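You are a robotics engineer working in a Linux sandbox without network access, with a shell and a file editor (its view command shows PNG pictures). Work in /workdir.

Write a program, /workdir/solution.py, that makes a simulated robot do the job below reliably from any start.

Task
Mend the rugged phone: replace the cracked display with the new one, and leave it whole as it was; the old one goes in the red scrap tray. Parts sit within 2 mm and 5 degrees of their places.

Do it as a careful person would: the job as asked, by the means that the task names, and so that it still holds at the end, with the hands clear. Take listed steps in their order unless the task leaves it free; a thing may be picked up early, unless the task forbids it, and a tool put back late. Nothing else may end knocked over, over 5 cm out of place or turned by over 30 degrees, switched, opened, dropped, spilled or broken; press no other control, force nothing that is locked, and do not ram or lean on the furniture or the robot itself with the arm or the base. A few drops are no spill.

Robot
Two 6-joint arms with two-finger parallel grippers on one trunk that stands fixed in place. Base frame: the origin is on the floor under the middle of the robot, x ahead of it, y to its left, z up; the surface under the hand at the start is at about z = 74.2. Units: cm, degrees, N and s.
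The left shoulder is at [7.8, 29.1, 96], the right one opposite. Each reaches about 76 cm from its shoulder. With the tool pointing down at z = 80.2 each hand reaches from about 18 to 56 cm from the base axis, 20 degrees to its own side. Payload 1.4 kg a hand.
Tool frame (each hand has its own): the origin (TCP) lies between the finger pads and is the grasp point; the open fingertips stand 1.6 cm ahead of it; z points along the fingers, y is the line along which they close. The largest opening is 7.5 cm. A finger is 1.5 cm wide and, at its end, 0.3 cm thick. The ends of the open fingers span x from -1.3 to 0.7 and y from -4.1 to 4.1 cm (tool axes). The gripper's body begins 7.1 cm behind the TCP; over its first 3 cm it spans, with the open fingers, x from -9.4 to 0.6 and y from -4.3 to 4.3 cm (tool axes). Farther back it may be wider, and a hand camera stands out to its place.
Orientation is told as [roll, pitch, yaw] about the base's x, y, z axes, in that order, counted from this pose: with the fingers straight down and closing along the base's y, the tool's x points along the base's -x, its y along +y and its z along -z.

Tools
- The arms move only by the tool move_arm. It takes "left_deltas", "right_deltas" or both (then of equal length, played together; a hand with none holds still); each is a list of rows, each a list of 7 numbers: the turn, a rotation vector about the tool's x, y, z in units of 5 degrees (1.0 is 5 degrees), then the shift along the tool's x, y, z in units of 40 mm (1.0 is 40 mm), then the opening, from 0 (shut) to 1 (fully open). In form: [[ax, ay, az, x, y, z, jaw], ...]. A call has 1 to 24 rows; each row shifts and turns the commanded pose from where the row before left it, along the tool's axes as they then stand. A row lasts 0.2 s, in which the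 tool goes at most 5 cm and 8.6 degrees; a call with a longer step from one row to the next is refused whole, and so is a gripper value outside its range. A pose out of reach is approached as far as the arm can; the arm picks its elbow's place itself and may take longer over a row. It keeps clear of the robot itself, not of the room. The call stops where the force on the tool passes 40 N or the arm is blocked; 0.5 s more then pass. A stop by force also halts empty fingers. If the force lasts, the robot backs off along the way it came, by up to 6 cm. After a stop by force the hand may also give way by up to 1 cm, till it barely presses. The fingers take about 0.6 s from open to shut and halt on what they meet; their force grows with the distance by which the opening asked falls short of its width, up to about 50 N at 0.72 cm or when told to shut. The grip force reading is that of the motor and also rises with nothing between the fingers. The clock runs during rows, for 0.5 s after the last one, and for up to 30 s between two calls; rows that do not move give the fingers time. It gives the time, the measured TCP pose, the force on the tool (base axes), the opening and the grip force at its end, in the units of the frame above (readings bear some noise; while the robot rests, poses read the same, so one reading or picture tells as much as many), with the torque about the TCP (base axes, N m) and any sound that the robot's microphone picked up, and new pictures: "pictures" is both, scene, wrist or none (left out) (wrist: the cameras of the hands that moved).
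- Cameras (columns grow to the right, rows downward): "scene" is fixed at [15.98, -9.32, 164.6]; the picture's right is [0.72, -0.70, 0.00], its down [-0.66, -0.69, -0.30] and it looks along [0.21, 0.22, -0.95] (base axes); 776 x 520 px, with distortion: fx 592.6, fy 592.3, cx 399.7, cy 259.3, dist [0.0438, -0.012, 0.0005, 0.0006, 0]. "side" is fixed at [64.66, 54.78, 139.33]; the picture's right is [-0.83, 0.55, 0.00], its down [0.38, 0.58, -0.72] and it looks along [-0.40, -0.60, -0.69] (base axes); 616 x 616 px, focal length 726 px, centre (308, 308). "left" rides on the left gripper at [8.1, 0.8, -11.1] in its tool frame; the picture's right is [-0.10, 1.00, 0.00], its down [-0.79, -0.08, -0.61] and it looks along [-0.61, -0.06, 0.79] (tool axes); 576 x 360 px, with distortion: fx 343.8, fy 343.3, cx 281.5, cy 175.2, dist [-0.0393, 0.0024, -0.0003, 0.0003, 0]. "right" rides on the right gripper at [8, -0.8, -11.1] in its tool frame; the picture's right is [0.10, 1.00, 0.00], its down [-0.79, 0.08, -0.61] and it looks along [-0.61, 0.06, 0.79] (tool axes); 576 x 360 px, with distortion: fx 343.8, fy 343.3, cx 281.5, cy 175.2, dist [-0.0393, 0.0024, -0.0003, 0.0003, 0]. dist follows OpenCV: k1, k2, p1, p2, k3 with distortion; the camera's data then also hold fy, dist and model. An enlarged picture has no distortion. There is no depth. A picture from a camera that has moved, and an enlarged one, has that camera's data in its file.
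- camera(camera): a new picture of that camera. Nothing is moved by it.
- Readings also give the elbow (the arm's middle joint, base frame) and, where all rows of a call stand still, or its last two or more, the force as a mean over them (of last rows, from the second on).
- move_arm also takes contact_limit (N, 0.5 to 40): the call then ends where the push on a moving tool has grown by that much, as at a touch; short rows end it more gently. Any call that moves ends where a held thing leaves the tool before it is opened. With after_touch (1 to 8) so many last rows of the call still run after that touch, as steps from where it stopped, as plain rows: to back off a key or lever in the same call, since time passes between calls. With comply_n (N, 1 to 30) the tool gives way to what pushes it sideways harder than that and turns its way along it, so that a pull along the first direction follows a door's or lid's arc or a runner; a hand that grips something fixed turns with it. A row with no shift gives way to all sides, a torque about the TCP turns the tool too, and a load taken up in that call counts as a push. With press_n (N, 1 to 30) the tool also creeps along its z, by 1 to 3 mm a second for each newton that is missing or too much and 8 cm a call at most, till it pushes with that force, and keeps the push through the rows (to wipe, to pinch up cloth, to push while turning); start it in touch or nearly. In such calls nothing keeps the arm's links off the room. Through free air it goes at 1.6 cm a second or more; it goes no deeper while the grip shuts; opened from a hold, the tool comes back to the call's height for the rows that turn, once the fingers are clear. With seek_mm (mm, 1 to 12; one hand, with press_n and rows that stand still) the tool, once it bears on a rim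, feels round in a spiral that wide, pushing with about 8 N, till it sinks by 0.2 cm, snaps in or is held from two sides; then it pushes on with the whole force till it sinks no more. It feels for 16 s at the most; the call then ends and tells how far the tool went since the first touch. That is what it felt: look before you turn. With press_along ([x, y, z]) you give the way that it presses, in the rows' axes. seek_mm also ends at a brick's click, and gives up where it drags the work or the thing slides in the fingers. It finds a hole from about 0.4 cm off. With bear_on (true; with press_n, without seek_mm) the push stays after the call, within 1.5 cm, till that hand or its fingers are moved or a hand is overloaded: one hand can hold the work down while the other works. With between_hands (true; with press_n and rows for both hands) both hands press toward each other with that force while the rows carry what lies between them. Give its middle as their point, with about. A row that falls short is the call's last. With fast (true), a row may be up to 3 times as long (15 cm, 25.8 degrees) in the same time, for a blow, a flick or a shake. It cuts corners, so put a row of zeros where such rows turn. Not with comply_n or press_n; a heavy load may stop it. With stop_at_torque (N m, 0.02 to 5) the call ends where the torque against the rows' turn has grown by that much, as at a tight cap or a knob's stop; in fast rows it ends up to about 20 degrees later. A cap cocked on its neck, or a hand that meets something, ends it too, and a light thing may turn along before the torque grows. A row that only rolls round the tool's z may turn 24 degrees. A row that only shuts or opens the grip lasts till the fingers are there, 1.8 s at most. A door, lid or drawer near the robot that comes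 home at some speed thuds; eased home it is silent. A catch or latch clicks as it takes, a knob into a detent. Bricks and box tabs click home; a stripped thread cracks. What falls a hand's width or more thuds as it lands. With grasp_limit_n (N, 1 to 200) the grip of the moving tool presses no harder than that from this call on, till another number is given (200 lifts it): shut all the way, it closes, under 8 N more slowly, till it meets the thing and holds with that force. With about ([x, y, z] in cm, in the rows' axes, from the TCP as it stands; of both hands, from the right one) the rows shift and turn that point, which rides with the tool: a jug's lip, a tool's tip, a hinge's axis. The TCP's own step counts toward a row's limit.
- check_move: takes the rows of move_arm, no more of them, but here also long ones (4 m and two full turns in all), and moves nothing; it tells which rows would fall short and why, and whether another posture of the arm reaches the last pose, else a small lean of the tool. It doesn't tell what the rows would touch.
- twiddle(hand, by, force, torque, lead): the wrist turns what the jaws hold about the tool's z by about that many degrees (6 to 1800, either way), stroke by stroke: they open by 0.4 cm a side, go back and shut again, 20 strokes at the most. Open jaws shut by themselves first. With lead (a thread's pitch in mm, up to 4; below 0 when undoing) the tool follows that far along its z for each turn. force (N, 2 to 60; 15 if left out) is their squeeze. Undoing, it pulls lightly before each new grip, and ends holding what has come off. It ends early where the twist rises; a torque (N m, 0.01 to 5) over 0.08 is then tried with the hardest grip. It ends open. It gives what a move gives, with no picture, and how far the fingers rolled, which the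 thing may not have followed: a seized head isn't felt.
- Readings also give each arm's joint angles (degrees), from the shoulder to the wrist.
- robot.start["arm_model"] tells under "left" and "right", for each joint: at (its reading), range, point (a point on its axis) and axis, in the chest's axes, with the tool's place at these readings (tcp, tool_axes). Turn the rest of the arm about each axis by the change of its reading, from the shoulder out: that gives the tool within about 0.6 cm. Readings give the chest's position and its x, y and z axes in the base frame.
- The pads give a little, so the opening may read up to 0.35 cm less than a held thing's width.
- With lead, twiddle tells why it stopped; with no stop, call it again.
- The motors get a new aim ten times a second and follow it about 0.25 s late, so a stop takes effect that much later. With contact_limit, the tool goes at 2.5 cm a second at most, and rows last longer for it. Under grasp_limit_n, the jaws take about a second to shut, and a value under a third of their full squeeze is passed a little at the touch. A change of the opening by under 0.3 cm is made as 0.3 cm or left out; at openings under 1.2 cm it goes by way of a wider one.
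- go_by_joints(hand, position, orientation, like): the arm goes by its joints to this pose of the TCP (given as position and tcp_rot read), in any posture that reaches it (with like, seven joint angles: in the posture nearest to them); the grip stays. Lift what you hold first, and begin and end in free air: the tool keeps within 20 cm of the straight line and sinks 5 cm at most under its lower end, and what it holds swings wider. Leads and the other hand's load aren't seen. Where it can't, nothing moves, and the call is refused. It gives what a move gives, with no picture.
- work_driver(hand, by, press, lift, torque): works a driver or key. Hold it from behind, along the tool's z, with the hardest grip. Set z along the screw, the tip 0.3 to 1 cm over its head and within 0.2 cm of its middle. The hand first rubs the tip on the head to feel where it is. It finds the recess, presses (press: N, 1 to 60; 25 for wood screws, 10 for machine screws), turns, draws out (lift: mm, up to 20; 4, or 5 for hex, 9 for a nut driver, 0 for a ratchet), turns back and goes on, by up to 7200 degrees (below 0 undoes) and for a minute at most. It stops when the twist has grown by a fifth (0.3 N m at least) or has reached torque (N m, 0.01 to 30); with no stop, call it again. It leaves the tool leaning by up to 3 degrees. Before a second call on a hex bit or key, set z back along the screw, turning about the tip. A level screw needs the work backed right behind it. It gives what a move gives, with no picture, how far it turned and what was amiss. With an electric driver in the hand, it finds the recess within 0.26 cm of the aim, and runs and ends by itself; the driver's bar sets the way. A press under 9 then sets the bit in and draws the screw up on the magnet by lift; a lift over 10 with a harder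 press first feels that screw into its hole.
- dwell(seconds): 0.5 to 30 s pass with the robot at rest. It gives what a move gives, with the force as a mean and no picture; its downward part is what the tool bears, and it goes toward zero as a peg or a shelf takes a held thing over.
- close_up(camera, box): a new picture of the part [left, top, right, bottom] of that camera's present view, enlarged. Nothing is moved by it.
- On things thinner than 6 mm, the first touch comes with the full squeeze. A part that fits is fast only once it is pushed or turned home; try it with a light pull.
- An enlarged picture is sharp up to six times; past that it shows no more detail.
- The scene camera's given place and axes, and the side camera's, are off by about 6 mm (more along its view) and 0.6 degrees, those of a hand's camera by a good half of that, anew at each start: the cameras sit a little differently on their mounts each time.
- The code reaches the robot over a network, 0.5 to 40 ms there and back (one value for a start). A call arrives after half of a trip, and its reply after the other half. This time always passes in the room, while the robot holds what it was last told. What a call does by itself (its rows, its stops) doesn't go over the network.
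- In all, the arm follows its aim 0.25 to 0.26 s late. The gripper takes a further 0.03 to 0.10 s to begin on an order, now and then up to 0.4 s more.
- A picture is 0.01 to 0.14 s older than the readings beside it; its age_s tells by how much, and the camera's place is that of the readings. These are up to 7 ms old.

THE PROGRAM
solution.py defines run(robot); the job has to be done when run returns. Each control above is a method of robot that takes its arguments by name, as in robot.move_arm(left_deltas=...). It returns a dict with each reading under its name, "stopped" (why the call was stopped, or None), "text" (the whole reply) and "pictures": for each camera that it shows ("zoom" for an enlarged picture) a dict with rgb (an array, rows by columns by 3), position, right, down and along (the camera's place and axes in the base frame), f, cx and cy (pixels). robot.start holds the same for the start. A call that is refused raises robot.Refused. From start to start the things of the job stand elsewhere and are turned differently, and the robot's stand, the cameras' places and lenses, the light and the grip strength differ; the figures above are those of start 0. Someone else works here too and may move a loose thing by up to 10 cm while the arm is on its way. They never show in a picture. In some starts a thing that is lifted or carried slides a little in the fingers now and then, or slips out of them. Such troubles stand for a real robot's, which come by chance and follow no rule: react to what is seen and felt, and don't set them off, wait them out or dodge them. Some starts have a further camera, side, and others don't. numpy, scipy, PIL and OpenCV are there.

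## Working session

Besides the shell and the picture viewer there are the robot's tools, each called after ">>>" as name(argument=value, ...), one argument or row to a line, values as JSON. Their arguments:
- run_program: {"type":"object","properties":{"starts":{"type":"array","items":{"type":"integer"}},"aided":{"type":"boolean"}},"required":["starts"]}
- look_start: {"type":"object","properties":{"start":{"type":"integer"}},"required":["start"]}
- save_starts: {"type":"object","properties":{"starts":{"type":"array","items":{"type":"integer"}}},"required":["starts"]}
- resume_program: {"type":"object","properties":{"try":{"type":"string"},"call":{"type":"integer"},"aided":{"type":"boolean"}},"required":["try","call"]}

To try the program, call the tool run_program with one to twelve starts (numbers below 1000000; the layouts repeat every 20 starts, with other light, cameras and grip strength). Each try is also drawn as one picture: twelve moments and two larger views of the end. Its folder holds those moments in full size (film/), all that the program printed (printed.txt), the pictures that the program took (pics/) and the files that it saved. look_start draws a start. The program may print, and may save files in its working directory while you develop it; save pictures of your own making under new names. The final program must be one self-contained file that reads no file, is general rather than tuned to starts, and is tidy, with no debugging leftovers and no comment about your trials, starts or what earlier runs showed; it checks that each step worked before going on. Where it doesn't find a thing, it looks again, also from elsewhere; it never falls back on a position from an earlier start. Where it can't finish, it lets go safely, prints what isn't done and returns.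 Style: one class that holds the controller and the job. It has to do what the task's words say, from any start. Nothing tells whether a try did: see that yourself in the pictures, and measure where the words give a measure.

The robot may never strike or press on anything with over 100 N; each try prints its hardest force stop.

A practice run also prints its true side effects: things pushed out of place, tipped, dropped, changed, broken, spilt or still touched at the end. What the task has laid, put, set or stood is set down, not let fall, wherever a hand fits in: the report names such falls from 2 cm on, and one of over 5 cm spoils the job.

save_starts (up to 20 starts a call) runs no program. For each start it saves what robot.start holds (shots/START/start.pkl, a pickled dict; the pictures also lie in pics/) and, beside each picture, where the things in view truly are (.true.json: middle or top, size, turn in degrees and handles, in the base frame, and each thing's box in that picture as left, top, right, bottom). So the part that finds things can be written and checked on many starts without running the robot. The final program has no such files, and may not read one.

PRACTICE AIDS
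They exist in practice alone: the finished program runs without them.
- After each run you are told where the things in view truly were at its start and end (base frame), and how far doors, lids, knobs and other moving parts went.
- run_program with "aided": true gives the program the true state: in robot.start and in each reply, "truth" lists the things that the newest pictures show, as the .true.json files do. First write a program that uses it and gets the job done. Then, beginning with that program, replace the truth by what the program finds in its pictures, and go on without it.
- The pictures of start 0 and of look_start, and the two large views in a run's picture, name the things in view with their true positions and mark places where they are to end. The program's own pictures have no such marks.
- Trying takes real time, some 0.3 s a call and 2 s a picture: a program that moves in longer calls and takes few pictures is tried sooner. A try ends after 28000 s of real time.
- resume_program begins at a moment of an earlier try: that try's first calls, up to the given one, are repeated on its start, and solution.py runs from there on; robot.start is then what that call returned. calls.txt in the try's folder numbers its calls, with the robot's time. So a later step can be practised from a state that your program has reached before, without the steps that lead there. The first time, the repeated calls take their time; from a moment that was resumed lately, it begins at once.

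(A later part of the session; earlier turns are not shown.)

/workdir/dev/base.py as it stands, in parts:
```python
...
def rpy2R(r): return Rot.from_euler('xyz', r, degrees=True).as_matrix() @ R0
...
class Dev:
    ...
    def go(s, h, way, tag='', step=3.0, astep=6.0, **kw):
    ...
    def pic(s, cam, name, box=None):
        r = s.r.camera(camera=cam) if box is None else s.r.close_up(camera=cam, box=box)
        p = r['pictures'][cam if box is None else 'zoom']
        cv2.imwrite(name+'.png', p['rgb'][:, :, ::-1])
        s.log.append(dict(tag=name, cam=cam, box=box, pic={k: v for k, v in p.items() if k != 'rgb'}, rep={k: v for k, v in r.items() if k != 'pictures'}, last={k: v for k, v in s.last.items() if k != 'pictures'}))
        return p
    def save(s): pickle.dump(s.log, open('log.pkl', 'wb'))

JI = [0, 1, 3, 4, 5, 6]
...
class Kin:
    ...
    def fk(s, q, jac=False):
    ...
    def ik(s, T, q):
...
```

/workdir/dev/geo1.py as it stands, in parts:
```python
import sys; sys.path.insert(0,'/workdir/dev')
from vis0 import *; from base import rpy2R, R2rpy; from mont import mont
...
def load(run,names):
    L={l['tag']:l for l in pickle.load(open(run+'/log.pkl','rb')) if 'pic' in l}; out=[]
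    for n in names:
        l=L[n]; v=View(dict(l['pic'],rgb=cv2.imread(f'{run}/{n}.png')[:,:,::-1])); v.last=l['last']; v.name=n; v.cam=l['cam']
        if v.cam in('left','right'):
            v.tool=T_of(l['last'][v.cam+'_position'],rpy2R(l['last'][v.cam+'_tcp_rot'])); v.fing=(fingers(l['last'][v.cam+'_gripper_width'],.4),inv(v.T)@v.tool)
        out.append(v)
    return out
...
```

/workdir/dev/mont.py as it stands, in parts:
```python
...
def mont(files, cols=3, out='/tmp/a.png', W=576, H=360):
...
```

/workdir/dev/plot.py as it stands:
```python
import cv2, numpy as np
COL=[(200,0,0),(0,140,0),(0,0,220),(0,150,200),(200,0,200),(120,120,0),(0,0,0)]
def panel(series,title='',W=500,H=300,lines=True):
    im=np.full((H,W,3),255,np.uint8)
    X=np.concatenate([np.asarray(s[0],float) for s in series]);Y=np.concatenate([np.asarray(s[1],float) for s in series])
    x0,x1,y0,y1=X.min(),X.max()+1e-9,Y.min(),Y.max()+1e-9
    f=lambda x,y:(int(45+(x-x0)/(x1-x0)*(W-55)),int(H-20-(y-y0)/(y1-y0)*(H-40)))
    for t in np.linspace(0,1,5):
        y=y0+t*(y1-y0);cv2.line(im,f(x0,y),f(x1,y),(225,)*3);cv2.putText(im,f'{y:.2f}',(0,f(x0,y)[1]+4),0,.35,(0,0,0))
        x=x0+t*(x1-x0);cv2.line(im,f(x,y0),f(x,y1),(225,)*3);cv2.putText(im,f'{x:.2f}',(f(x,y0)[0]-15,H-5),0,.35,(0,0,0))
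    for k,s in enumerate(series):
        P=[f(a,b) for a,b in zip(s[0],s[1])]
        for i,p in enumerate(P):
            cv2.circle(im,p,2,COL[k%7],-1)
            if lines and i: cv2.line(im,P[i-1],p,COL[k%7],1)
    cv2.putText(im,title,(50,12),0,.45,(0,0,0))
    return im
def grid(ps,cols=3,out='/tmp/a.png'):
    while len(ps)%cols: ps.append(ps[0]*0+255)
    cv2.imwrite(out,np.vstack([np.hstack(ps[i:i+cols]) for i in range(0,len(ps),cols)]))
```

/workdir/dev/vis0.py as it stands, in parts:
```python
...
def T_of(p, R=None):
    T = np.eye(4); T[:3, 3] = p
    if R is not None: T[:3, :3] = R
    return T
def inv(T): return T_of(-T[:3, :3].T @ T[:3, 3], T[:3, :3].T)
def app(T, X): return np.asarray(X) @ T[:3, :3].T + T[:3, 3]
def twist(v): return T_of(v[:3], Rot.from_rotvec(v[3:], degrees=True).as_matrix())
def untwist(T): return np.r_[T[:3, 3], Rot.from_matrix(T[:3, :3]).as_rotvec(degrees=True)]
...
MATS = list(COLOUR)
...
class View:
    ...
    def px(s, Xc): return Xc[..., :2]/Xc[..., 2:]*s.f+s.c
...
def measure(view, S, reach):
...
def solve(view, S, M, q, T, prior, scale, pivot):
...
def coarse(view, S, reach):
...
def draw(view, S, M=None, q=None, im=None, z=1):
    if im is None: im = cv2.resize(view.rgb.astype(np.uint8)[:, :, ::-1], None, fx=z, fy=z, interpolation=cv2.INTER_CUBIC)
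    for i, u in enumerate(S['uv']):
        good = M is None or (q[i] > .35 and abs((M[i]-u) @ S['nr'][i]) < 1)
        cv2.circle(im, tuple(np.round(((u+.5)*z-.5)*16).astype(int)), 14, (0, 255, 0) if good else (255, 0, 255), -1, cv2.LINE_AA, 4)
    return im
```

View /tmp/a.png

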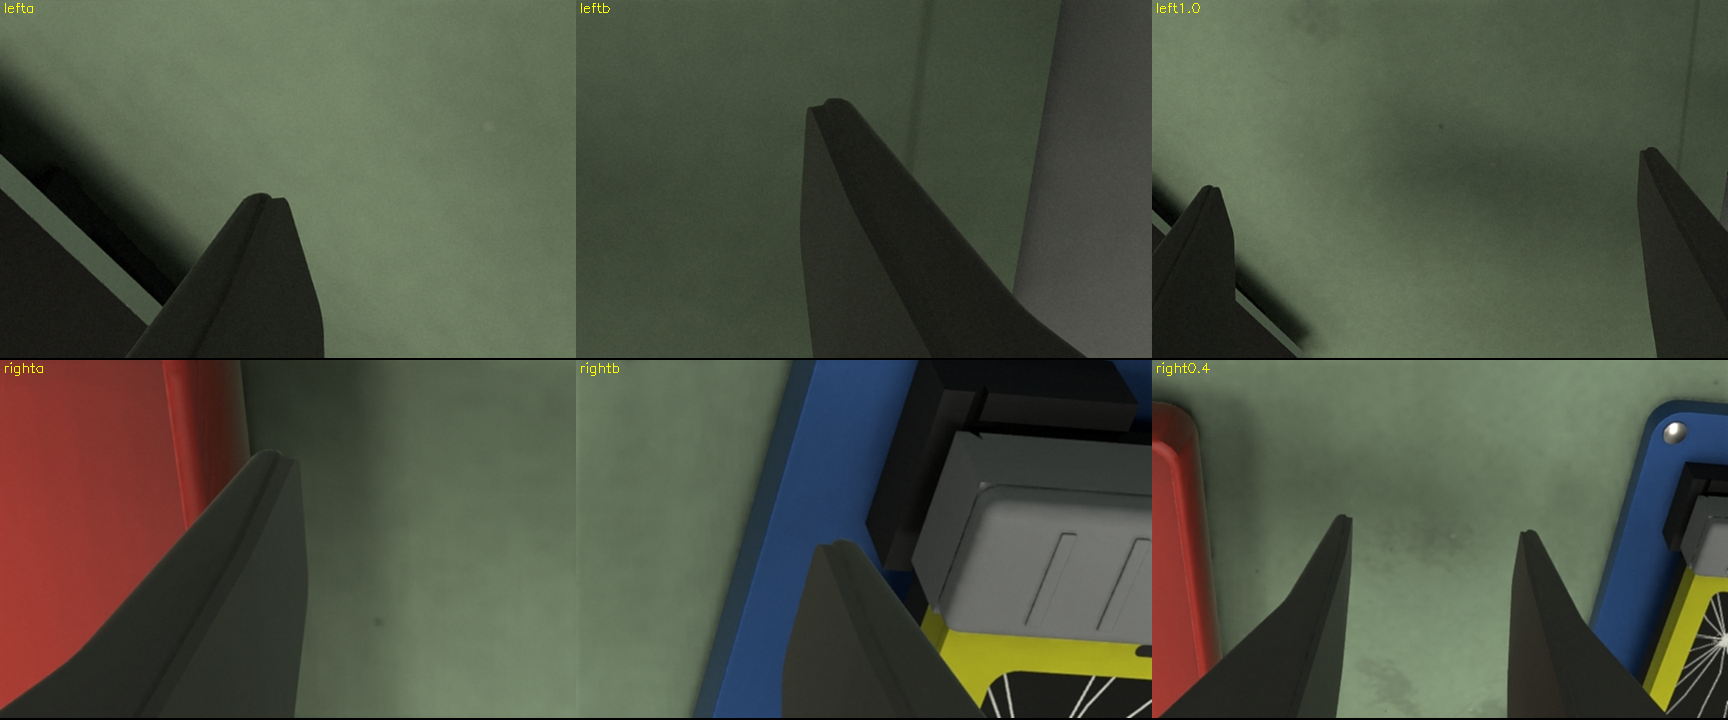

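```bash
rm -f /tmp/a.png; cd /workdir; cat > dev/fing.py <<'E'
import sys; sys.path.insert(0,'/workdir/dev')
from geo1 import *
F=dict(y0=0.,bx=-.45,bz=1.55,cx=-1.6,cy=0.,az=1.55,dy=.27,ey=.62)
def fmodel(g,w):
    X=[];T=[];side=[]
    for sg in (1,-1):
        A=[.6,g['y0'],g['az']];B=[g['bx'],g['y0'],g['bz']];C=[g['cx'],g['cy'],.2];D=[.65,g['dy'],1.55];E=[.65,g['ey'],0.]
        top0=[.62,.14,1.6];top1=[.62,.22,1.6]
        for a,b,n,lo in ((C,B,8,.1),(B,A,8,.15),(top0,top1,4,0.1),(D,E,12,.1)):
            a=(np.array(a)+[0,w/2,0])*[1,sg,1];b=(np.array(b)+[0,w/2,0])*[1,sg,1]
            for u in np.linspace(lo,1-lo,n): X.append(a+u*(b-a));T.append((b-a)*sg)
    return np.array(X),np.array(T)
def fsamples(v,T,g,w):
    X,tg=fmodel(g,w); uv=v.px(app(T,X)); t=v.px(app(T,X+.01*tg))-uv; t/=np.linalg.norm(t,axis=1)[:,None]
    n=len(X); return dict(X=X,uv=uv,nr=np.c_[t[:,1],-t[:,0]],a=np.full(n,MATS.index('finger')),b=np.zeros(n,int))
def fmeasure(v,S,reach):
    R=[measure(v,dict(S,b=S['b']*0+MATS.index(m)),reach) for m in('mat','blue','yellow','red','white')]
    q=np.array([r[1] for r in R]); k=q.argmax(0); n=np.arange(len(k))
    inside=(S['uv']>6).all(1)&(S['uv']<v.size-6).all(1)
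    return np.array([r[0] for r in R])[k,n],q[k,n]*inside
sets=[]
for s in (15,1,19):
    for h in('left','right'):
        V=load(f'/workdir/runs/008_start{s}',[h+x for x in('1.0','0.7','0.4','a','b')])
        for v in V: v.w=v.last[h+'_gripper_width']
        T0=inv(V[0].T)@V[0].tool; v=V[1]
        S=fsamples(v,T0,F,v.w); sh,sc=coarse(v,S,45)
        T=T_of([sh[0]/v.f*15,sh[1]/v.f*15,0])@T0
        for reach in (14,8,4):
            S=fsamples(v,T,F,v.w); M,q=fmeasure(v,S,reach); T,r,H=solve(v,S,M,q,T,(T0,np.array([.5,.5,.5,.3,.3,.3])),reach/2.5,np.zeros(3))
        sets.append([V,T0,T])
keys=list(F)
for rnd,reach in enumerate((8,6,4,4)):
    obs=[]
    for V,T0,T in sets:
        o=[]
        for v in V:
            S=fsamples(v,T,F,v.w); M,q=fmeasure(v,S,reach if v.f<1000 else reach*2); o.append((v,S,M,q))
        obs.append(o)
    def res(x):
        g=dict(zip(keys,x)); out=[(x[:len(keys)]-[F[k] for k in keys])*3]
        for i,((V,T0,T),o) in enumerate(zip(sets,obs)):
            T=T@twist(x[len(keys)+6*i:][:6]); out.append(untwist(inv(T0)@T)[3:]/.35)
            for v,S,M,q in o: out.append(((v.px(app(T,fmodel(g,v.w)[0]))-M)*S['nr']).sum(1)*(q>.4)*800/v.f)
        return np.concatenate(out)
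    s=least_squares(res,np.r_[[F[k] for k in keys],np.zeros(6*len(sets))],loss='soft_l1',f_scale=.7,max_nfev=15)
    F.update(zip(keys,s.x))
    for i,e in enumerate(sets): e[2]=e[2]@twist(s.x[len(keys)+6*i:][:6])
    print({k:round(float(a),3) for k,a in F.items()},np.percentile(np.abs(s.fun[s.fun!=0]),[50,90]))
for (V,T0,T),o in zip(sets,obs):
    print(untwist(inv(T0)@T),[v.w for v in V])
    for v,S,M,q in o[:3]:
        T2,r,H=solve(v,S,M,q,T,(T0,np.array([.5,.5,.5,.2,.2,.2])),1,np.array([0,0,1.6])); print('      ',app(inv(T),app(T2,[0,0,1.6])),(q>.4).sum(),end='')
    print()
mont([draw(*obs[i][j]) for i in(0,3) for j in (1,3,4)])
E
python3 dev/fing.py
```

```text
{'y0': 0.017, 'bx': -0.507, 'bz': 1.621, 'cx': -1.71, 'cy': 0.005, 'az': 1.611, 'dy': 0.271, 'ey': 0.548} [0.22 0.53]
{'y0': 0.018, 'bx': -0.509, 'bz': 1.624, 'cx': -1.705, 'cy': 0.005, 'az': 1.614, 'dy': 0.271, 'ey': 0.55} [0.21 0.52]
{'y0': 0.016, 'bx': -0.504, 'bz': 1.618, 'cx': -1.71, 'cy': 0.006, 'az': 1.608, 'dy': 0.271, 'ey': 0.55} [0.2  0.51]
{'y0': 0.016, 'bx': -0.504, 'bz': 1.618, 'cx': -1.711, 'cy': 0.006, 'az': 1.608, 'dy': 0.271, 'ey': 0.55} [0.2  0.51]
[ 0.22 -0.22 -0.17  0.5   0.15  0.25] [7.49, 5.29, 2.99, 7.45, 7.45]
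       [ 0.   -0.01  1.59] 61       [ 0.   -0.    1.59] 64       [0.01 0.01 1.57] 64
[ 0.24 -0.29 -0.02 -0.01 -0.55 -0.4 ] [7.49, 5.29, 2.99, 7.49, 7.49]
       [0.02 0.01 1.59] 60       [0.01 0.   1.59] 64       [0.02 0.   1.58] 64
[-0.36 -0.05  0.27  0.03  0.01  0.02] [7.51, 5.29, 3.0, 7.47, 7.47]
       [-0.01 -0.    1.62] 64       [0.01 0.   1.58] 53       [-0.01  0.    1.61] 64
[-0.34 -0.24  0.27  0.17 -0.06 -0.15] [7.51, 5.29, 3.0, 7.47, 7.47]
       [-0.01  0.    1.62] 60       [0.   0.   1.59] 58       [-0.02  0.    1.63] 60
[-0.06  0.26 -0.48 -0.42  0.    0.24] [7.51, 5.29, 3.0, 7.47, 7.47]
       [-0.01 -0.    1.62] 62       [ 0.  -0.   1.6] 64       [-0.02 -0.01  1.64] 64
[ 0.13  0.02 -0.14 -0.16  0.23 -0.21] [7.51, 5.29, 3.0, 7.44, 7.44]
       [-0.01  0.01  1.61] 60       [0.01 0.   1.58] 60       [-0.01 -0.    1.62] 64
```

View /tmp/a.png

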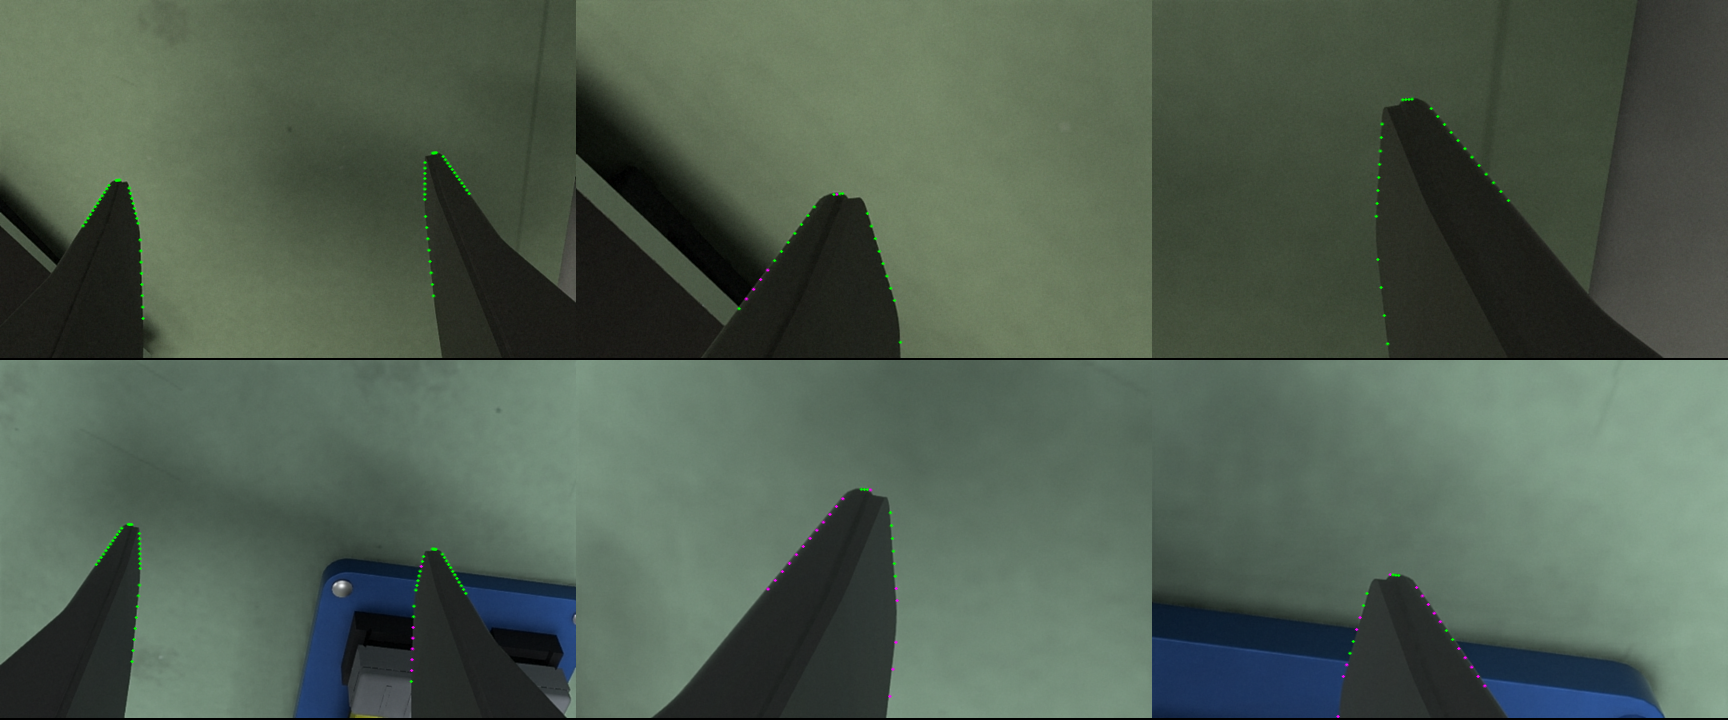

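```bash
cd /workdir; cat dev/base.py > solution.py; cat >> solution.py <<'E'
def qest(K, rep, h):
    qr=np.array(rep[h+'_joint angles'])[JI]; q=qr.copy()
    p=np.array(rep[h+'_position']); R=rpy2R(rep[h+'_tcp_rot'])
    for _ in range(2):
        F,J=K.fk(q,True)
        e=np.r_[p-F[:3,3],Rot.from_matrix(R@F[:3,:3].T).as_rotvec(degrees=True)]
        w=np.r_[[6.]*3,[1.]*3]
        q+=np.linalg.lstsq(np.r_[J*w[:,None],np.eye(6)],np.r_[e*w,qr-q],rcond=None)[0]
    return q
def run(robot):
    d = Dev(robot); K = Kin(robot.start,'left'); h='left'
    d.go('right', [([28,-38,97],None,None)], 'away')
    d.go('left', [([35,4.5,90],rpy2R([0,0,0]),None),([35,4.5,81.5],None,None)], 'above')
    q0 = K.ik(T_of(*d.cmd[h]), np.array(d.last['left_joint angles'])[JI])
    data=[]; rng=np.random.default_rng(1)
    D=np.array([.6,1.,.9,.5,.6,.7])
    def send(qs, tag):
        rows=d.rows(h,[(T[:3,3],T[:3,:3],None) for T in map(K.fk,qs)],5,8.5)
        qb=qest(K,d.last,h)
        d.last=robot.move_arm(left_deltas=rows)
        data.append(dict(tag=tag,qs=np.array(qs),qb=qb,q=qest(K,d.last,h),rep={k:v for k,v in d.last.items() if k not in('pictures','truth')},q0=q0))
    for i in range(150):
        q=qest(K,d.last,h)
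        des=q0+rng.uniform(-1,1,6)*(0.7 if i<75 else 0.25)
        c=des+D*np.sign(des-q)
        send([c]*6+[des]*2,'s')
        if i%5==0 or 100<=i<115: d.pic(h,f'p{i}',[130,0,430,190])
    pickle.dump(data,open('data.pkl','wb')); d.save()
E
```

```text
(no output)
```

>>> run_program(
  starts=[15],
)

```text
start 15: the program ran to its end; ended at 323 s after 194 calls; force stops 0; side effects: none; picture: runs/009_start15/film.png
truly, at the start (base frame, cm): rugged phone body middle [38.0, 4.5, 76.3], turned -90.0 degrees; new display middle [38.8, 16.9, 75.5], turned -63.0 degrees; phone bezel middle [38.0, 4.5, 77.0], turned -90.0 degrees; orange bumper middle [44.6, 4.5, 77.1], turned -90.0 degrees; grey bumper middle [31.4, 4.5, 77.1], turned -90.0 degrees; cracked display middle [38.0, 4.5, 76.8], turned -90.0 degrees; scrap top [38.0, -18.0, 74.6], turned -90.0 degrees; red scrap tray middle [38.0, -18.0, 75.4], turned -90.0 degrees; purple cloth middle [36.8, -43.2, 75.5], its own corners [[40.0, -36.5, 74.2], [33.7, -41.9, 74.1], [31.2, -53.6, 74.1], [47.6, -42.1, 74.1]], 25% lying open; screen rest middle [38.8, 16.9, 74.7], turned -66.0 degrees; leaflet middle [69.7, 0.6, 87.5], turned -88.0 degrees
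truly, at the end (base frame, cm): rugged phone body middle [38.0, 4.5, 76.3], turned -90.0 degrees; new display middle [38.8, 16.9, 75.5], turned -63.0 degrees; phone bezel middle [38.0, 4.5, 77.0], turned -90.0 degrees; orange bumper middle [44.6, 4.5, 77.1], turned -90.0 degrees; grey bumper middle [31.4, 4.5, 77.1], turned -90.0 degrees; cracked display middle [38.0, 4.5, 76.8], turned -90.0 degrees; scrap top [38.0, -18.0, 74.6], turned -90.0 degrees; screen rest middle [38.8, 16.9, 74.7], turned -66.0 degrees; red scrap tray middle [38.0, -18.0, 75.4], turned -90.0 degrees; purple cloth middle [36.8, -43.2, 75.5], its own corners [[40.0, -36.5, 74.2], [33.7, -41.9, 74.1], [31.2, -53.6, 74.1], [47.6, -42.1, 74.1]], 25% lying open; leaflet middle [69.7, 0.6, 87.5], turned -88.0 degrees
away       t=2.4 cmd=[ 28. -38.  97.] got=[27.97, -38.0, 96.82] e=[-0.03  0.   -0.18] er=[-0.7 -0.1 -1.9] F=[-2.8, 0.7, -0.9] w=7.49 g=0.0 q=[-16.5, 0.2, 0.0, 107.0, 72.0, 90.9, -15.4] 
above      t=6.5 cmd=[35.   4.5 81.5] got=[34.92, 4.79, 82.5] e=[-0.08  0.29  1.  ] er=[ 0.   0.6 -0.3] F=[0.4, -0.6, 0.1] w=7.49 g=0.1 q=[37.0, 39.5, 0.0, 87.4, 53.6, 89.7, 36.7]
```

```bash
rm -f /tmp/a.png; cd /workdir; python3 - <<'E'
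import sys; sys.path.insert(0,'dev')
from plot import *; import pickle, glob
np.set_printoptions(precision=2,suppress=True,linewidth=150)
D=pickle.load(open(sorted(glob.glob('runs/*/data.pkl'))[-1],'rb'))
x=np.array([d['qs'][0]-d['qb'] for d in D]); y=np.array([d['q']-d['qb'] for d in D])
grid([panel([(x[:75,j],y[:75,j]),(x[75:,j],y[75:,j])],f'j{j} moved vs cmd offset',H=330,lines=False) for j in range(6)])
E
```

```text
(no output)
```

View /tmp/a.png

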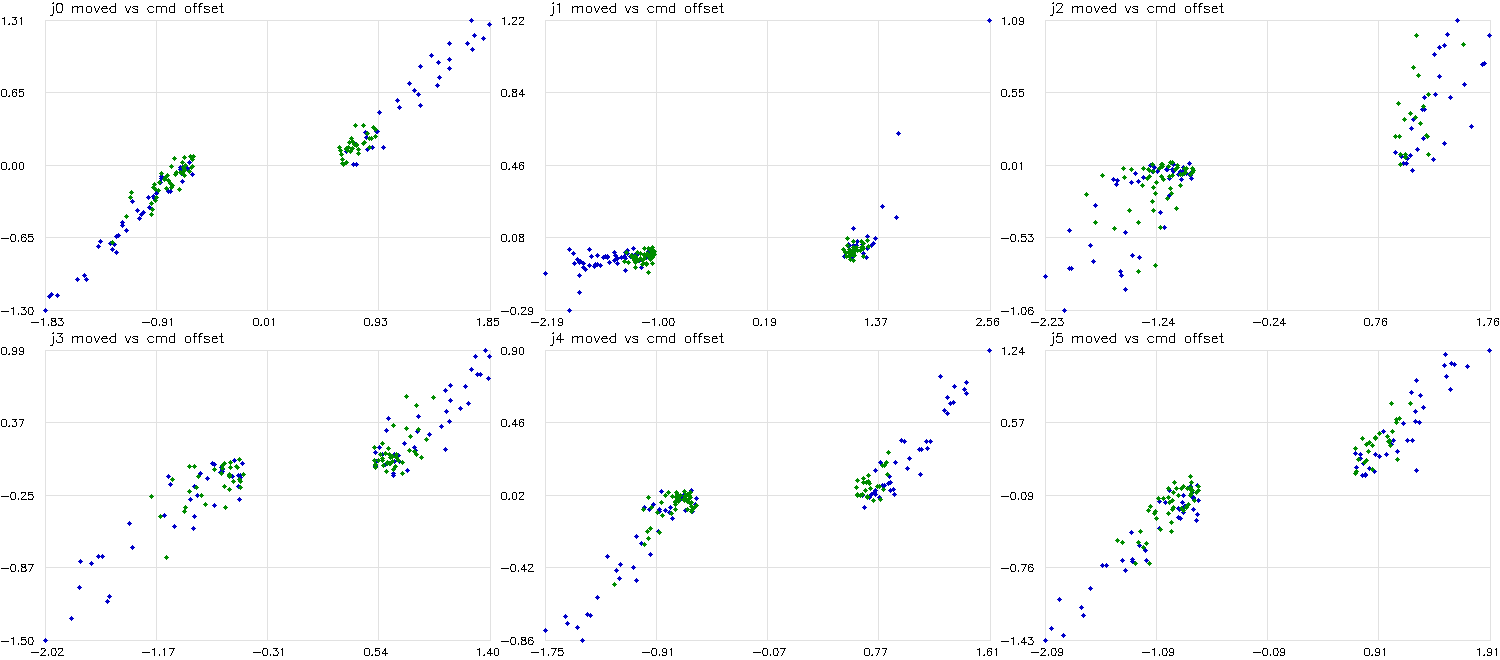

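```bash
cd /workdir; cat > /tmp/f.py <<'E'
import sys; sys.path.insert(0,'dev')
from base import *; import glob, itertools
np.set_printoptions(precision=2,suppress=True,linewidth=150)
D=pickle.load(open('runs/009_start15/data.pkl','rb'))
K=Kin(pickle.load(open('shots/15/start.pkl','rb')),'left')
c=np.array([d['qs'][0] for d in D]); des=np.array([d['qs'][-1] for d in D]); qb=np.array([d['qb'] for d in D]); q=np.array([d['q'] for d in D])
prev=np.r_[[D[0]['q0']],des[:-1]]
mv=q-qb
for j in (0,2,3,4,5):
    m=np.abs(mv[:,j])>.15; s=np.sign(mv[m,j]); y=(q-c)[m,j]
    for nm,X in (('none',np.zeros((m.sum(),0))),('c-qb',(c-qb)[m]),('c-prev',(c-prev)[m]),('des-c',(des-c)[m])):
        A=np.c_[s,np.ones(m.sum()),X]; b=np.linalg.lstsq(A,y,rcond=None)[0]
        print(j,m.sum(),nm,b,'sd',round(np.sqrt(((A@b-y)**2).sum()/(m.sum()-A.shape[1])),3))
E
python3 /tmp/f.py
```

```text
0 101 none [-0.59  0.03] sd 0.09
0 101 c-qb [-0.62  0.02  0.03 -0.01 -0.    0.   -0.02 -0.01] sd 0.09
0 101 c-prev [-0.66  0.02  0.06 -0.02 -0.   -0.   -0.01 -0.  ] sd 0.088
0 101 des-c [-0.43  0.02  0.26  0.01  0.   -0.    0.03  0.01] sd 0.091
2 69 none [-0.85  0.15] sd 0.261
2 69 c-qb [-0.27  0.1   0.02  0.02 -0.43  0.04 -0.03 -0.04] sd 0.216
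2 69 c-prev [-0.74  0.14  0.01  0.02 -0.1   0.04 -0.06 -0.06] sd 0.246
2 69 des-c [-0.49  0.14 -0.05 -0.04  0.44 -0.07  0.09  0.11] sd 0.243
3 69 none [-0.53  0.04] sd 0.175
3 69 c-qb [-0.27  0.02 -0.03 -0.02 -0.01 -0.25 -0.01  0.03] sd 0.151
3 69 c-prev [-0.37  0.05 -0.03 -0.01  0.   -0.17 -0.01  0.04] sd 0.162
3 69 des-c [-0.43  0.04  0.05  0.03  0.02  0.21 -0.   -0.07] sd 0.172
4 51 none [-0.72  0.02] sd 0.094
4 51 c-qb [-0.48  0.01  0.03 -0.    0.   -0.01 -0.2  -0.01] sd 0.082
4 51 c-prev [-0.55  0.01  0.02 -0.01  0.   -0.01 -0.15 -0.01] sd 0.086
4 51 des-c [-0.53  0.02 -0.03  0.01 -0.    0.02  0.32  0.01] sd 0.096
5 111 none [-0.61  0.07] sd 0.13
5 111 c-qb [-0.52  0.06  0.01 -0.01  0.01  0.01 -0.01 -0.08] sd 0.13
5 111 c-prev [-0.58  0.07  0.01 -0.01  0.    0.01 -0.01 -0.03] sd 0.132
5 111 des-c [-0.41  0.06 -0.    0.02 -0.01 -0.03  0.01  0.29] sd 0.132
```

```bash
cd /workdir; python3 - <<'E'
s=open('solution.py').read()
i=s.index("    for i in range(150):")
s=s[:i]+'''    one=np.array([1,-1,1,-1,1,1.])
    Dd=np.array([.6,1.5,1.,.5,.7,.6])
    for i in range(120):
        c=q0+(rng.uniform(-1,1,6)*0.4 if i>=10 else 0)
        back=c-one*(2*Dd+1.2)
        n=1 if i<65 else 3
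        send([(back+qest(K,d.last,h))/2]+[back]*3+[back+(c-back)*(k+1)/n for k in range(n)]+[c]*5,'s')
    pickle.dump(data,open('data.pkl','wb')); d.save()
'''
open('solution.py','w').write(s)
E
```

```text
(no output)
```

>>> run_program(
  starts=[15],
)

```text
start 15: the program ran to its end; ended at 329 s after 122 calls; force stops 0; side effects: none; picture: runs/010_start15/film.png
truly, at the start (base frame, cm): rugged phone body middle [38.0, 4.5, 76.3], turned -90.0 degrees; new display middle [38.8, 16.9, 75.5], turned -63.0 degrees; phone bezel middle [38.0, 4.5, 77.0], turned -90.0 degrees; orange bumper middle [44.6, 4.5, 77.1], turned -90.0 degrees; grey bumper middle [31.4, 4.5, 77.1], turned -90.0 degrees; cracked display middle [38.0, 4.5, 76.8], turned -90.0 degrees; scrap top [38.0, -18.0, 74.6], turned -90.0 degrees; red scrap tray middle [38.0, -18.0, 75.4], turned -90.0 degrees; purple cloth middle [36.8, -43.2, 75.5], its own corners [[40.0, -36.5, 74.2], [33.7, -41.9, 74.1], [31.2, -53.6, 74.1], [47.6, -42.1, 74.1]], 25% lying open; screen rest middle [38.8, 16.9, 74.7], turned -66.0 degrees; leaflet middle [69.7, 0.6, 87.5], turned -88.0 degrees
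truly, at the end (base frame, cm): rugged phone body middle [38.0, 4.5, 76.3], turned -90.0 degrees; new display middle [38.8, 16.9, 75.5], turned -63.0 degrees; phone bezel middle [38.0, 4.5, 77.0], turned -90.0 degrees; orange bumper middle [44.6, 4.5, 77.1], turned -90.0 degrees; grey bumper middle [31.4, 4.5, 77.1], turned -90.0 degrees; cracked display middle [38.0, 4.5, 76.8], turned -90.0 degrees; scrap top [38.0, -18.0, 74.6], turned -90.0 degrees; screen rest middle [38.8, 16.9, 74.7], turned -66.0 degrees; red scrap tray middle [38.0, -18.0, 75.4], turned -90.0 degrees; purple cloth middle [36.8, -43.2, 75.5], its own corners [[40.0, -36.5, 74.2], [33.7, -41.9, 74.1], [31.2, -53.6, 74.1], [47.6, -42.1, 74.1]], 25% lying open; leaflet middle [69.7, 0.6, 87.5], turned -88.0 degrees
away       t=2.4 cmd=[ 28. -38.  97.] got=[27.97, -38.0, 96.82] e=[-0.03  0.   -0.18] er=[-0.7 -0.1 -1.9] F=[-2.8, 0.7, -0.9] w=7.49 g=0.0 q=[-16.5, 0.2, 0.0, 107.0, 72.0, 90.9, -15.4] 
above      t=6.5 cmd=[35.   4.5 81.5] got=[34.92, 4.79, 82.5] e=[-0.08  0.29  1.  ] er=[ 0.   0.6 -0.3] F=[0.4, -0.6, 0.1] w=7.49 g=0.1 q=[37.0, 39.5, 0.0, 87.4, 53.6, 89.7, 36.7]
```

```bash
rm -f /tmp/a.png; cd /workdir; cat > /tmp/f.py <<'E'
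import sys; sys.path.insert(0,'dev')
from base import *; import glob; from plot import *
np.set_printoptions(precision=2,suppress=True,linewidth=150)
D=pickle.load(open(sorted(glob.glob('runs/*/data.pkl'))[-1],'rb'))
K=Kin(pickle.load(open('shots/15/start.pkl','rb')),'left')
c=np.array([d['qs'][-1] for d in D]); q=np.array([d['q'] for d in D])
J=K.fk(D[0]['q0'],True)[1]
for sl in (slice(1,10),slice(10,65),slice(65,120)):
    e=(q-c)[sl]; print('mean',e.mean(0),'sd',e.std(0),'cart sd',(e@J.T).std(0)); 
    if sl.start>1: print(np.corrcoef(e.T))
grid([panel([(c[10:65,j],(q-c)[10:65,j]),(c[65:,j],(q-c)[65:,j])],f'j{j} err vs cmd',H=260,lines=False) for j in range(6)])
E
python3 /tmp/f.py
```

```text
mean [-0.33  1.73 -0.82  0.77 -0.62 -0.57] sd [0.1  0.15 0.25 0.18 0.06 0.14] cart sd [0.06 0.06 0.05 0.08 0.06 0.13]
mean [-0.41  1.83 -0.85  0.71 -0.66 -0.68] sd [0.1  0.17 0.27 0.22 0.09 0.11] cart sd [0.06 0.07 0.07 0.1  0.12 0.11]
[[ 1.    0.06 -0.17  0.16  0.26  0.47]
 [ 0.06  1.   -0.79  0.44 -0.19 -0.23]
 [-0.17 -0.79  1.   -0.82  0.16  0.14]
 [ 0.16  0.44 -0.82  1.   -0.13 -0.12]
 [ 0.26 -0.19  0.16 -0.13  1.    0.25]
 [ 0.47 -0.23  0.14 -0.12  0.25  1.  ]]
mean [-0.51  1.89 -0.9   0.8  -0.62 -0.62] sd [0.09 0.17 0.24 0.18 0.12 0.11] cart sd [0.05 0.07 0.07 0.12 0.13 0.08]
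[[ 1.   -0.06 -0.02 -0.1   0.54  0.69]
 [-0.06  1.   -0.8   0.57 -0.22 -0.07]
 [-0.02 -0.8   1.   -0.84  0.26 -0.01]
 [-0.1   0.57 -0.84  1.   -0.15 -0.02]
 [ 0.54 -0.22  0.26 -0.15  1.    0.48]
 [ 0.69 -0.07 -0.01 -0.02  0.48  1.  ]]
```

View /tmp/a.png

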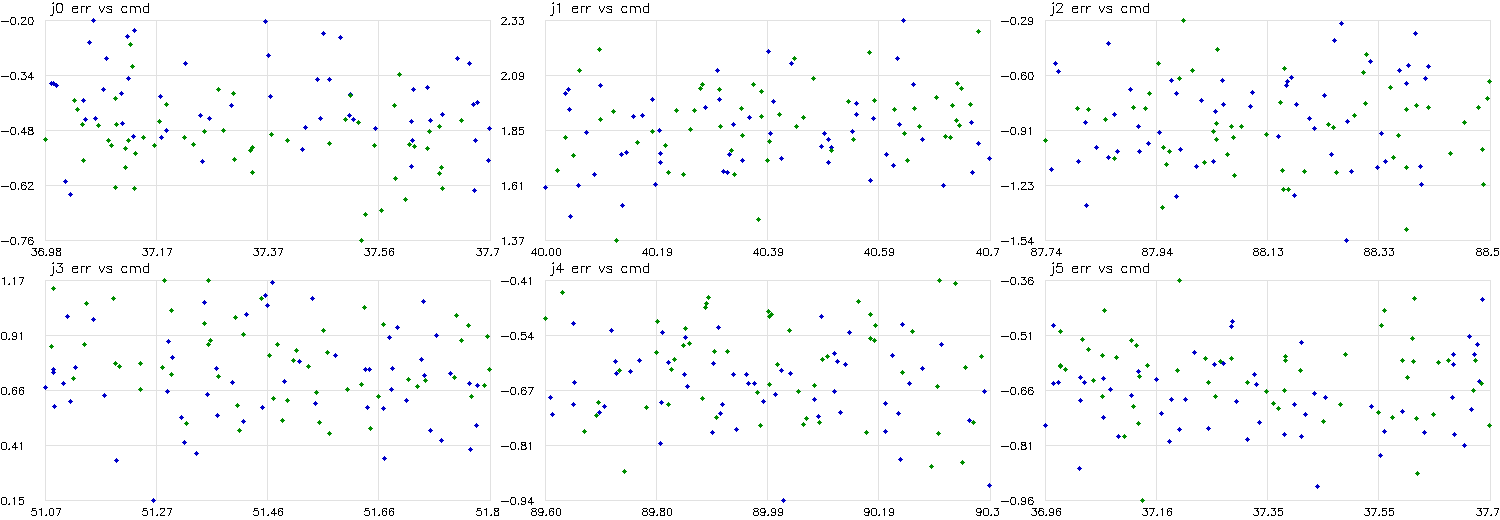

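```bash
cd /workdir; ls; ls dev runs; wc -l dev/*.py solution.py; cat dev/base.py
```

```text
dev
pics
runs
shots
solution.py
start0
dev:
base.py
fing.py
geo1.py
mont.py
plot.py
vis0.py

runs:
002_start15
003_start15
004_start15
005_start15
006_start15
007_start15
008_start1
008_start15
008_start19
009_start15
010_start15
   81 dev/base.py
   55 dev/fing.py
   57 dev/geo1.py
   14 dev/mont.py
   20 dev/plot.py
  140 dev/vis0.py
  110 solution.py
  477 total
import numpy as np, cv2, pickle, time
from scipy.spatial.transform import Rotation as Rot
R0 = np.diag([-1., 1., -1.])
def rpy2R(r): return Rot.from_euler('xyz', r, degrees=True).as_matrix() @ R0
def R2rpy(R): return Rot.from_matrix(R @ R0).as_euler('xyz', degrees=True)
class Dev:
    def __init__(s, robot):
        s.r = robot; s.last = robot.start; s.log = []; s.n = 0
        s.cmd = {h: s.pose(h) for h in ('left', 'right')}
        s.jaw = {'left': 1., 'right': 1.}
    def pose(s, h): return np.array(s.last[h+'_position'], float), rpy2R(s.last[h+'_tcp_rot'])
    def rows(s, h, way, step=3.0, astep=6.0):
        p, R = s.cmd[h]; out = []
        for (q, Q, j) in way:
            q = p if q is None else np.array(q, float); Q = R if Q is None else Q
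            rv = Rot.from_matrix(R.T @ Q).as_rotvec(degrees=True)
            n = max(1, int(np.ceil(max(np.linalg.norm(q-p)/step, np.linalg.norm(rv)/astep))))
            d = (q-p)/n
            if j is not None: s.jaw[h] = j
            for i in range(n):
                out.append([*(rv/n/5), *(R.T @ d/4), s.jaw[h]])
                R = R @ Rot.from_rotvec(rv/n, degrees=True).as_matrix()
            p = q
        s.cmd[h] = (p, R)
        return [[float(x) for x in r] for r in out]
    def go(s, h, way, tag='', step=3.0, astep=6.0, **kw):
        rows = s.rows(h, way, step, astep)
        for i in range(0, len(rows), 24):
            s.last = s.r.move_arm(**{h+'_deltas': rows[i:i+24]}, **kw)
        L = s.last
        e = s.pose(h)[0]-s.cmd[h][0]
        er = Rot.from_matrix(s.pose(h)[1] @ s.cmd[h][1].T).as_rotvec(degrees=True)
        print(f"{tag:10s} t={L['time_s']:.1f} cmd={s.cmd[h][0].round(2)} got={L[h+'_position']} e={e.round(2)} er={er.round(1)} F={L[h+'_ft_force']} w={L[h+'_gripper_width']} g={L[h+'_gripper_force']} q={L[h+'_joint angles']} {L['stopped'] or ''}")
        s.log.append(dict(tag=tag, h=h, cmd=s.cmd[h], rows=rows, rep={k: v for k, v in L.items() if k != 'pictures'}))
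        return L
    def pic(s, cam, name, box=None):
        r = s.r.camera(camera=cam) if box is None else s.r.close_up(camera=cam, box=box)
        p = r['pictures'][cam if box is None else 'zoom']
        cv2.imwrite(name+'.png', p['rgb'][:, :, ::-1])
        s.log.append(dict(tag=name, cam=cam, box=box, pic={k: v for k, v in p.items() if k != 'rgb'}, rep={k: v for k, v in r.items() if k != 'pictures'}, last={k: v for k, v in s.last.items() if k != 'pictures'}))
        return p
    def save(s): pickle.dump(s.log, open('log.pkl', 'wb'))

JI = [0, 1, 3, 4, 5, 6]
def T_of(p, R):
    T = np.eye(4); T[:3, :3] = R; T[:3, 3] = p; return T
class Kin:
    def __init__(s, start, h):
        m = start['arm_model'][h]
        C = np.array(start['chest axes'], float).T; c = np.array(start['chest position'], float)
        s.q0 = np.array(m['at'])[JI]; s.rng = np.array(m['range'])[JI]
        s.pt = np.array(m['point'])[JI] @ C.T + c
        ax = np.array(m['axis'])[JI] @ C.T; s.ax = ax/np.linalg.norm(ax, axis=1)[:, None]
        s.M = T_of(C @ m['tcp'] + c, Rot.from_matrix(C @ np.array(m['tool_axes']).T).as_matrix())
    def fk(s, q, jac=False):
        T = np.eye(4); A = []; P = []
        Rs = Rot.from_rotvec(s.ax*(np.asarray(q)-s.q0)[:, None], degrees=True).as_matrix()
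        for i in range(6):
            A.append(T[:3, :3] @ s.ax[i]); P.append(T[:3, :3] @ s.pt[i]+T[:3, 3])
            T = T @ T_of(s.pt[i]-Rs[i] @ s.pt[i], Rs[i])
        T = T @ s.M
        if not jac: return T
        A = np.array(A); P = np.array(P)
        return T, np.vstack([np.cross(A, T[:3, 3]-P).T*np.pi/180, A.T])
    def ik(s, T, q):
        q = np.array(q, float)
        for _ in range(30):
            F, J = s.fk(q, True)
            e = np.r_[T[:3, 3]-F[:3, 3], Rot.from_matrix(T[:3, :3] @ F[:3, :3].T).as_rotvec(degrees=True)]
            if np.abs(e).max() < 1e-5: break
            d = np.linalg.solve(J.T @ J+1e-6*np.eye(6), J.T @ e)
            q += d*min(1, 15/np.abs(d).max())
        return q

def project(p, X):
    d = np.atleast_2d(X)-p['position']
    z = d @ p['along']; x = d @ p['right']/z; y = d @ p['down']/z
    if 'dist' in p:
        k1, k2, p1, p2, k3 = p['dist']; r = x*x+y*y; g = 1+r*(k1+r*(k2+r*k3))
        x, y = x*g+2*p1*x*y+p2*(r+2*x*x), y*g+p1*(r+2*y*y)+2*p2*x*y
    return np.c_[p['cx']+p['f']*x, p['cy']+p.get('fy', p['f'])*y]
```

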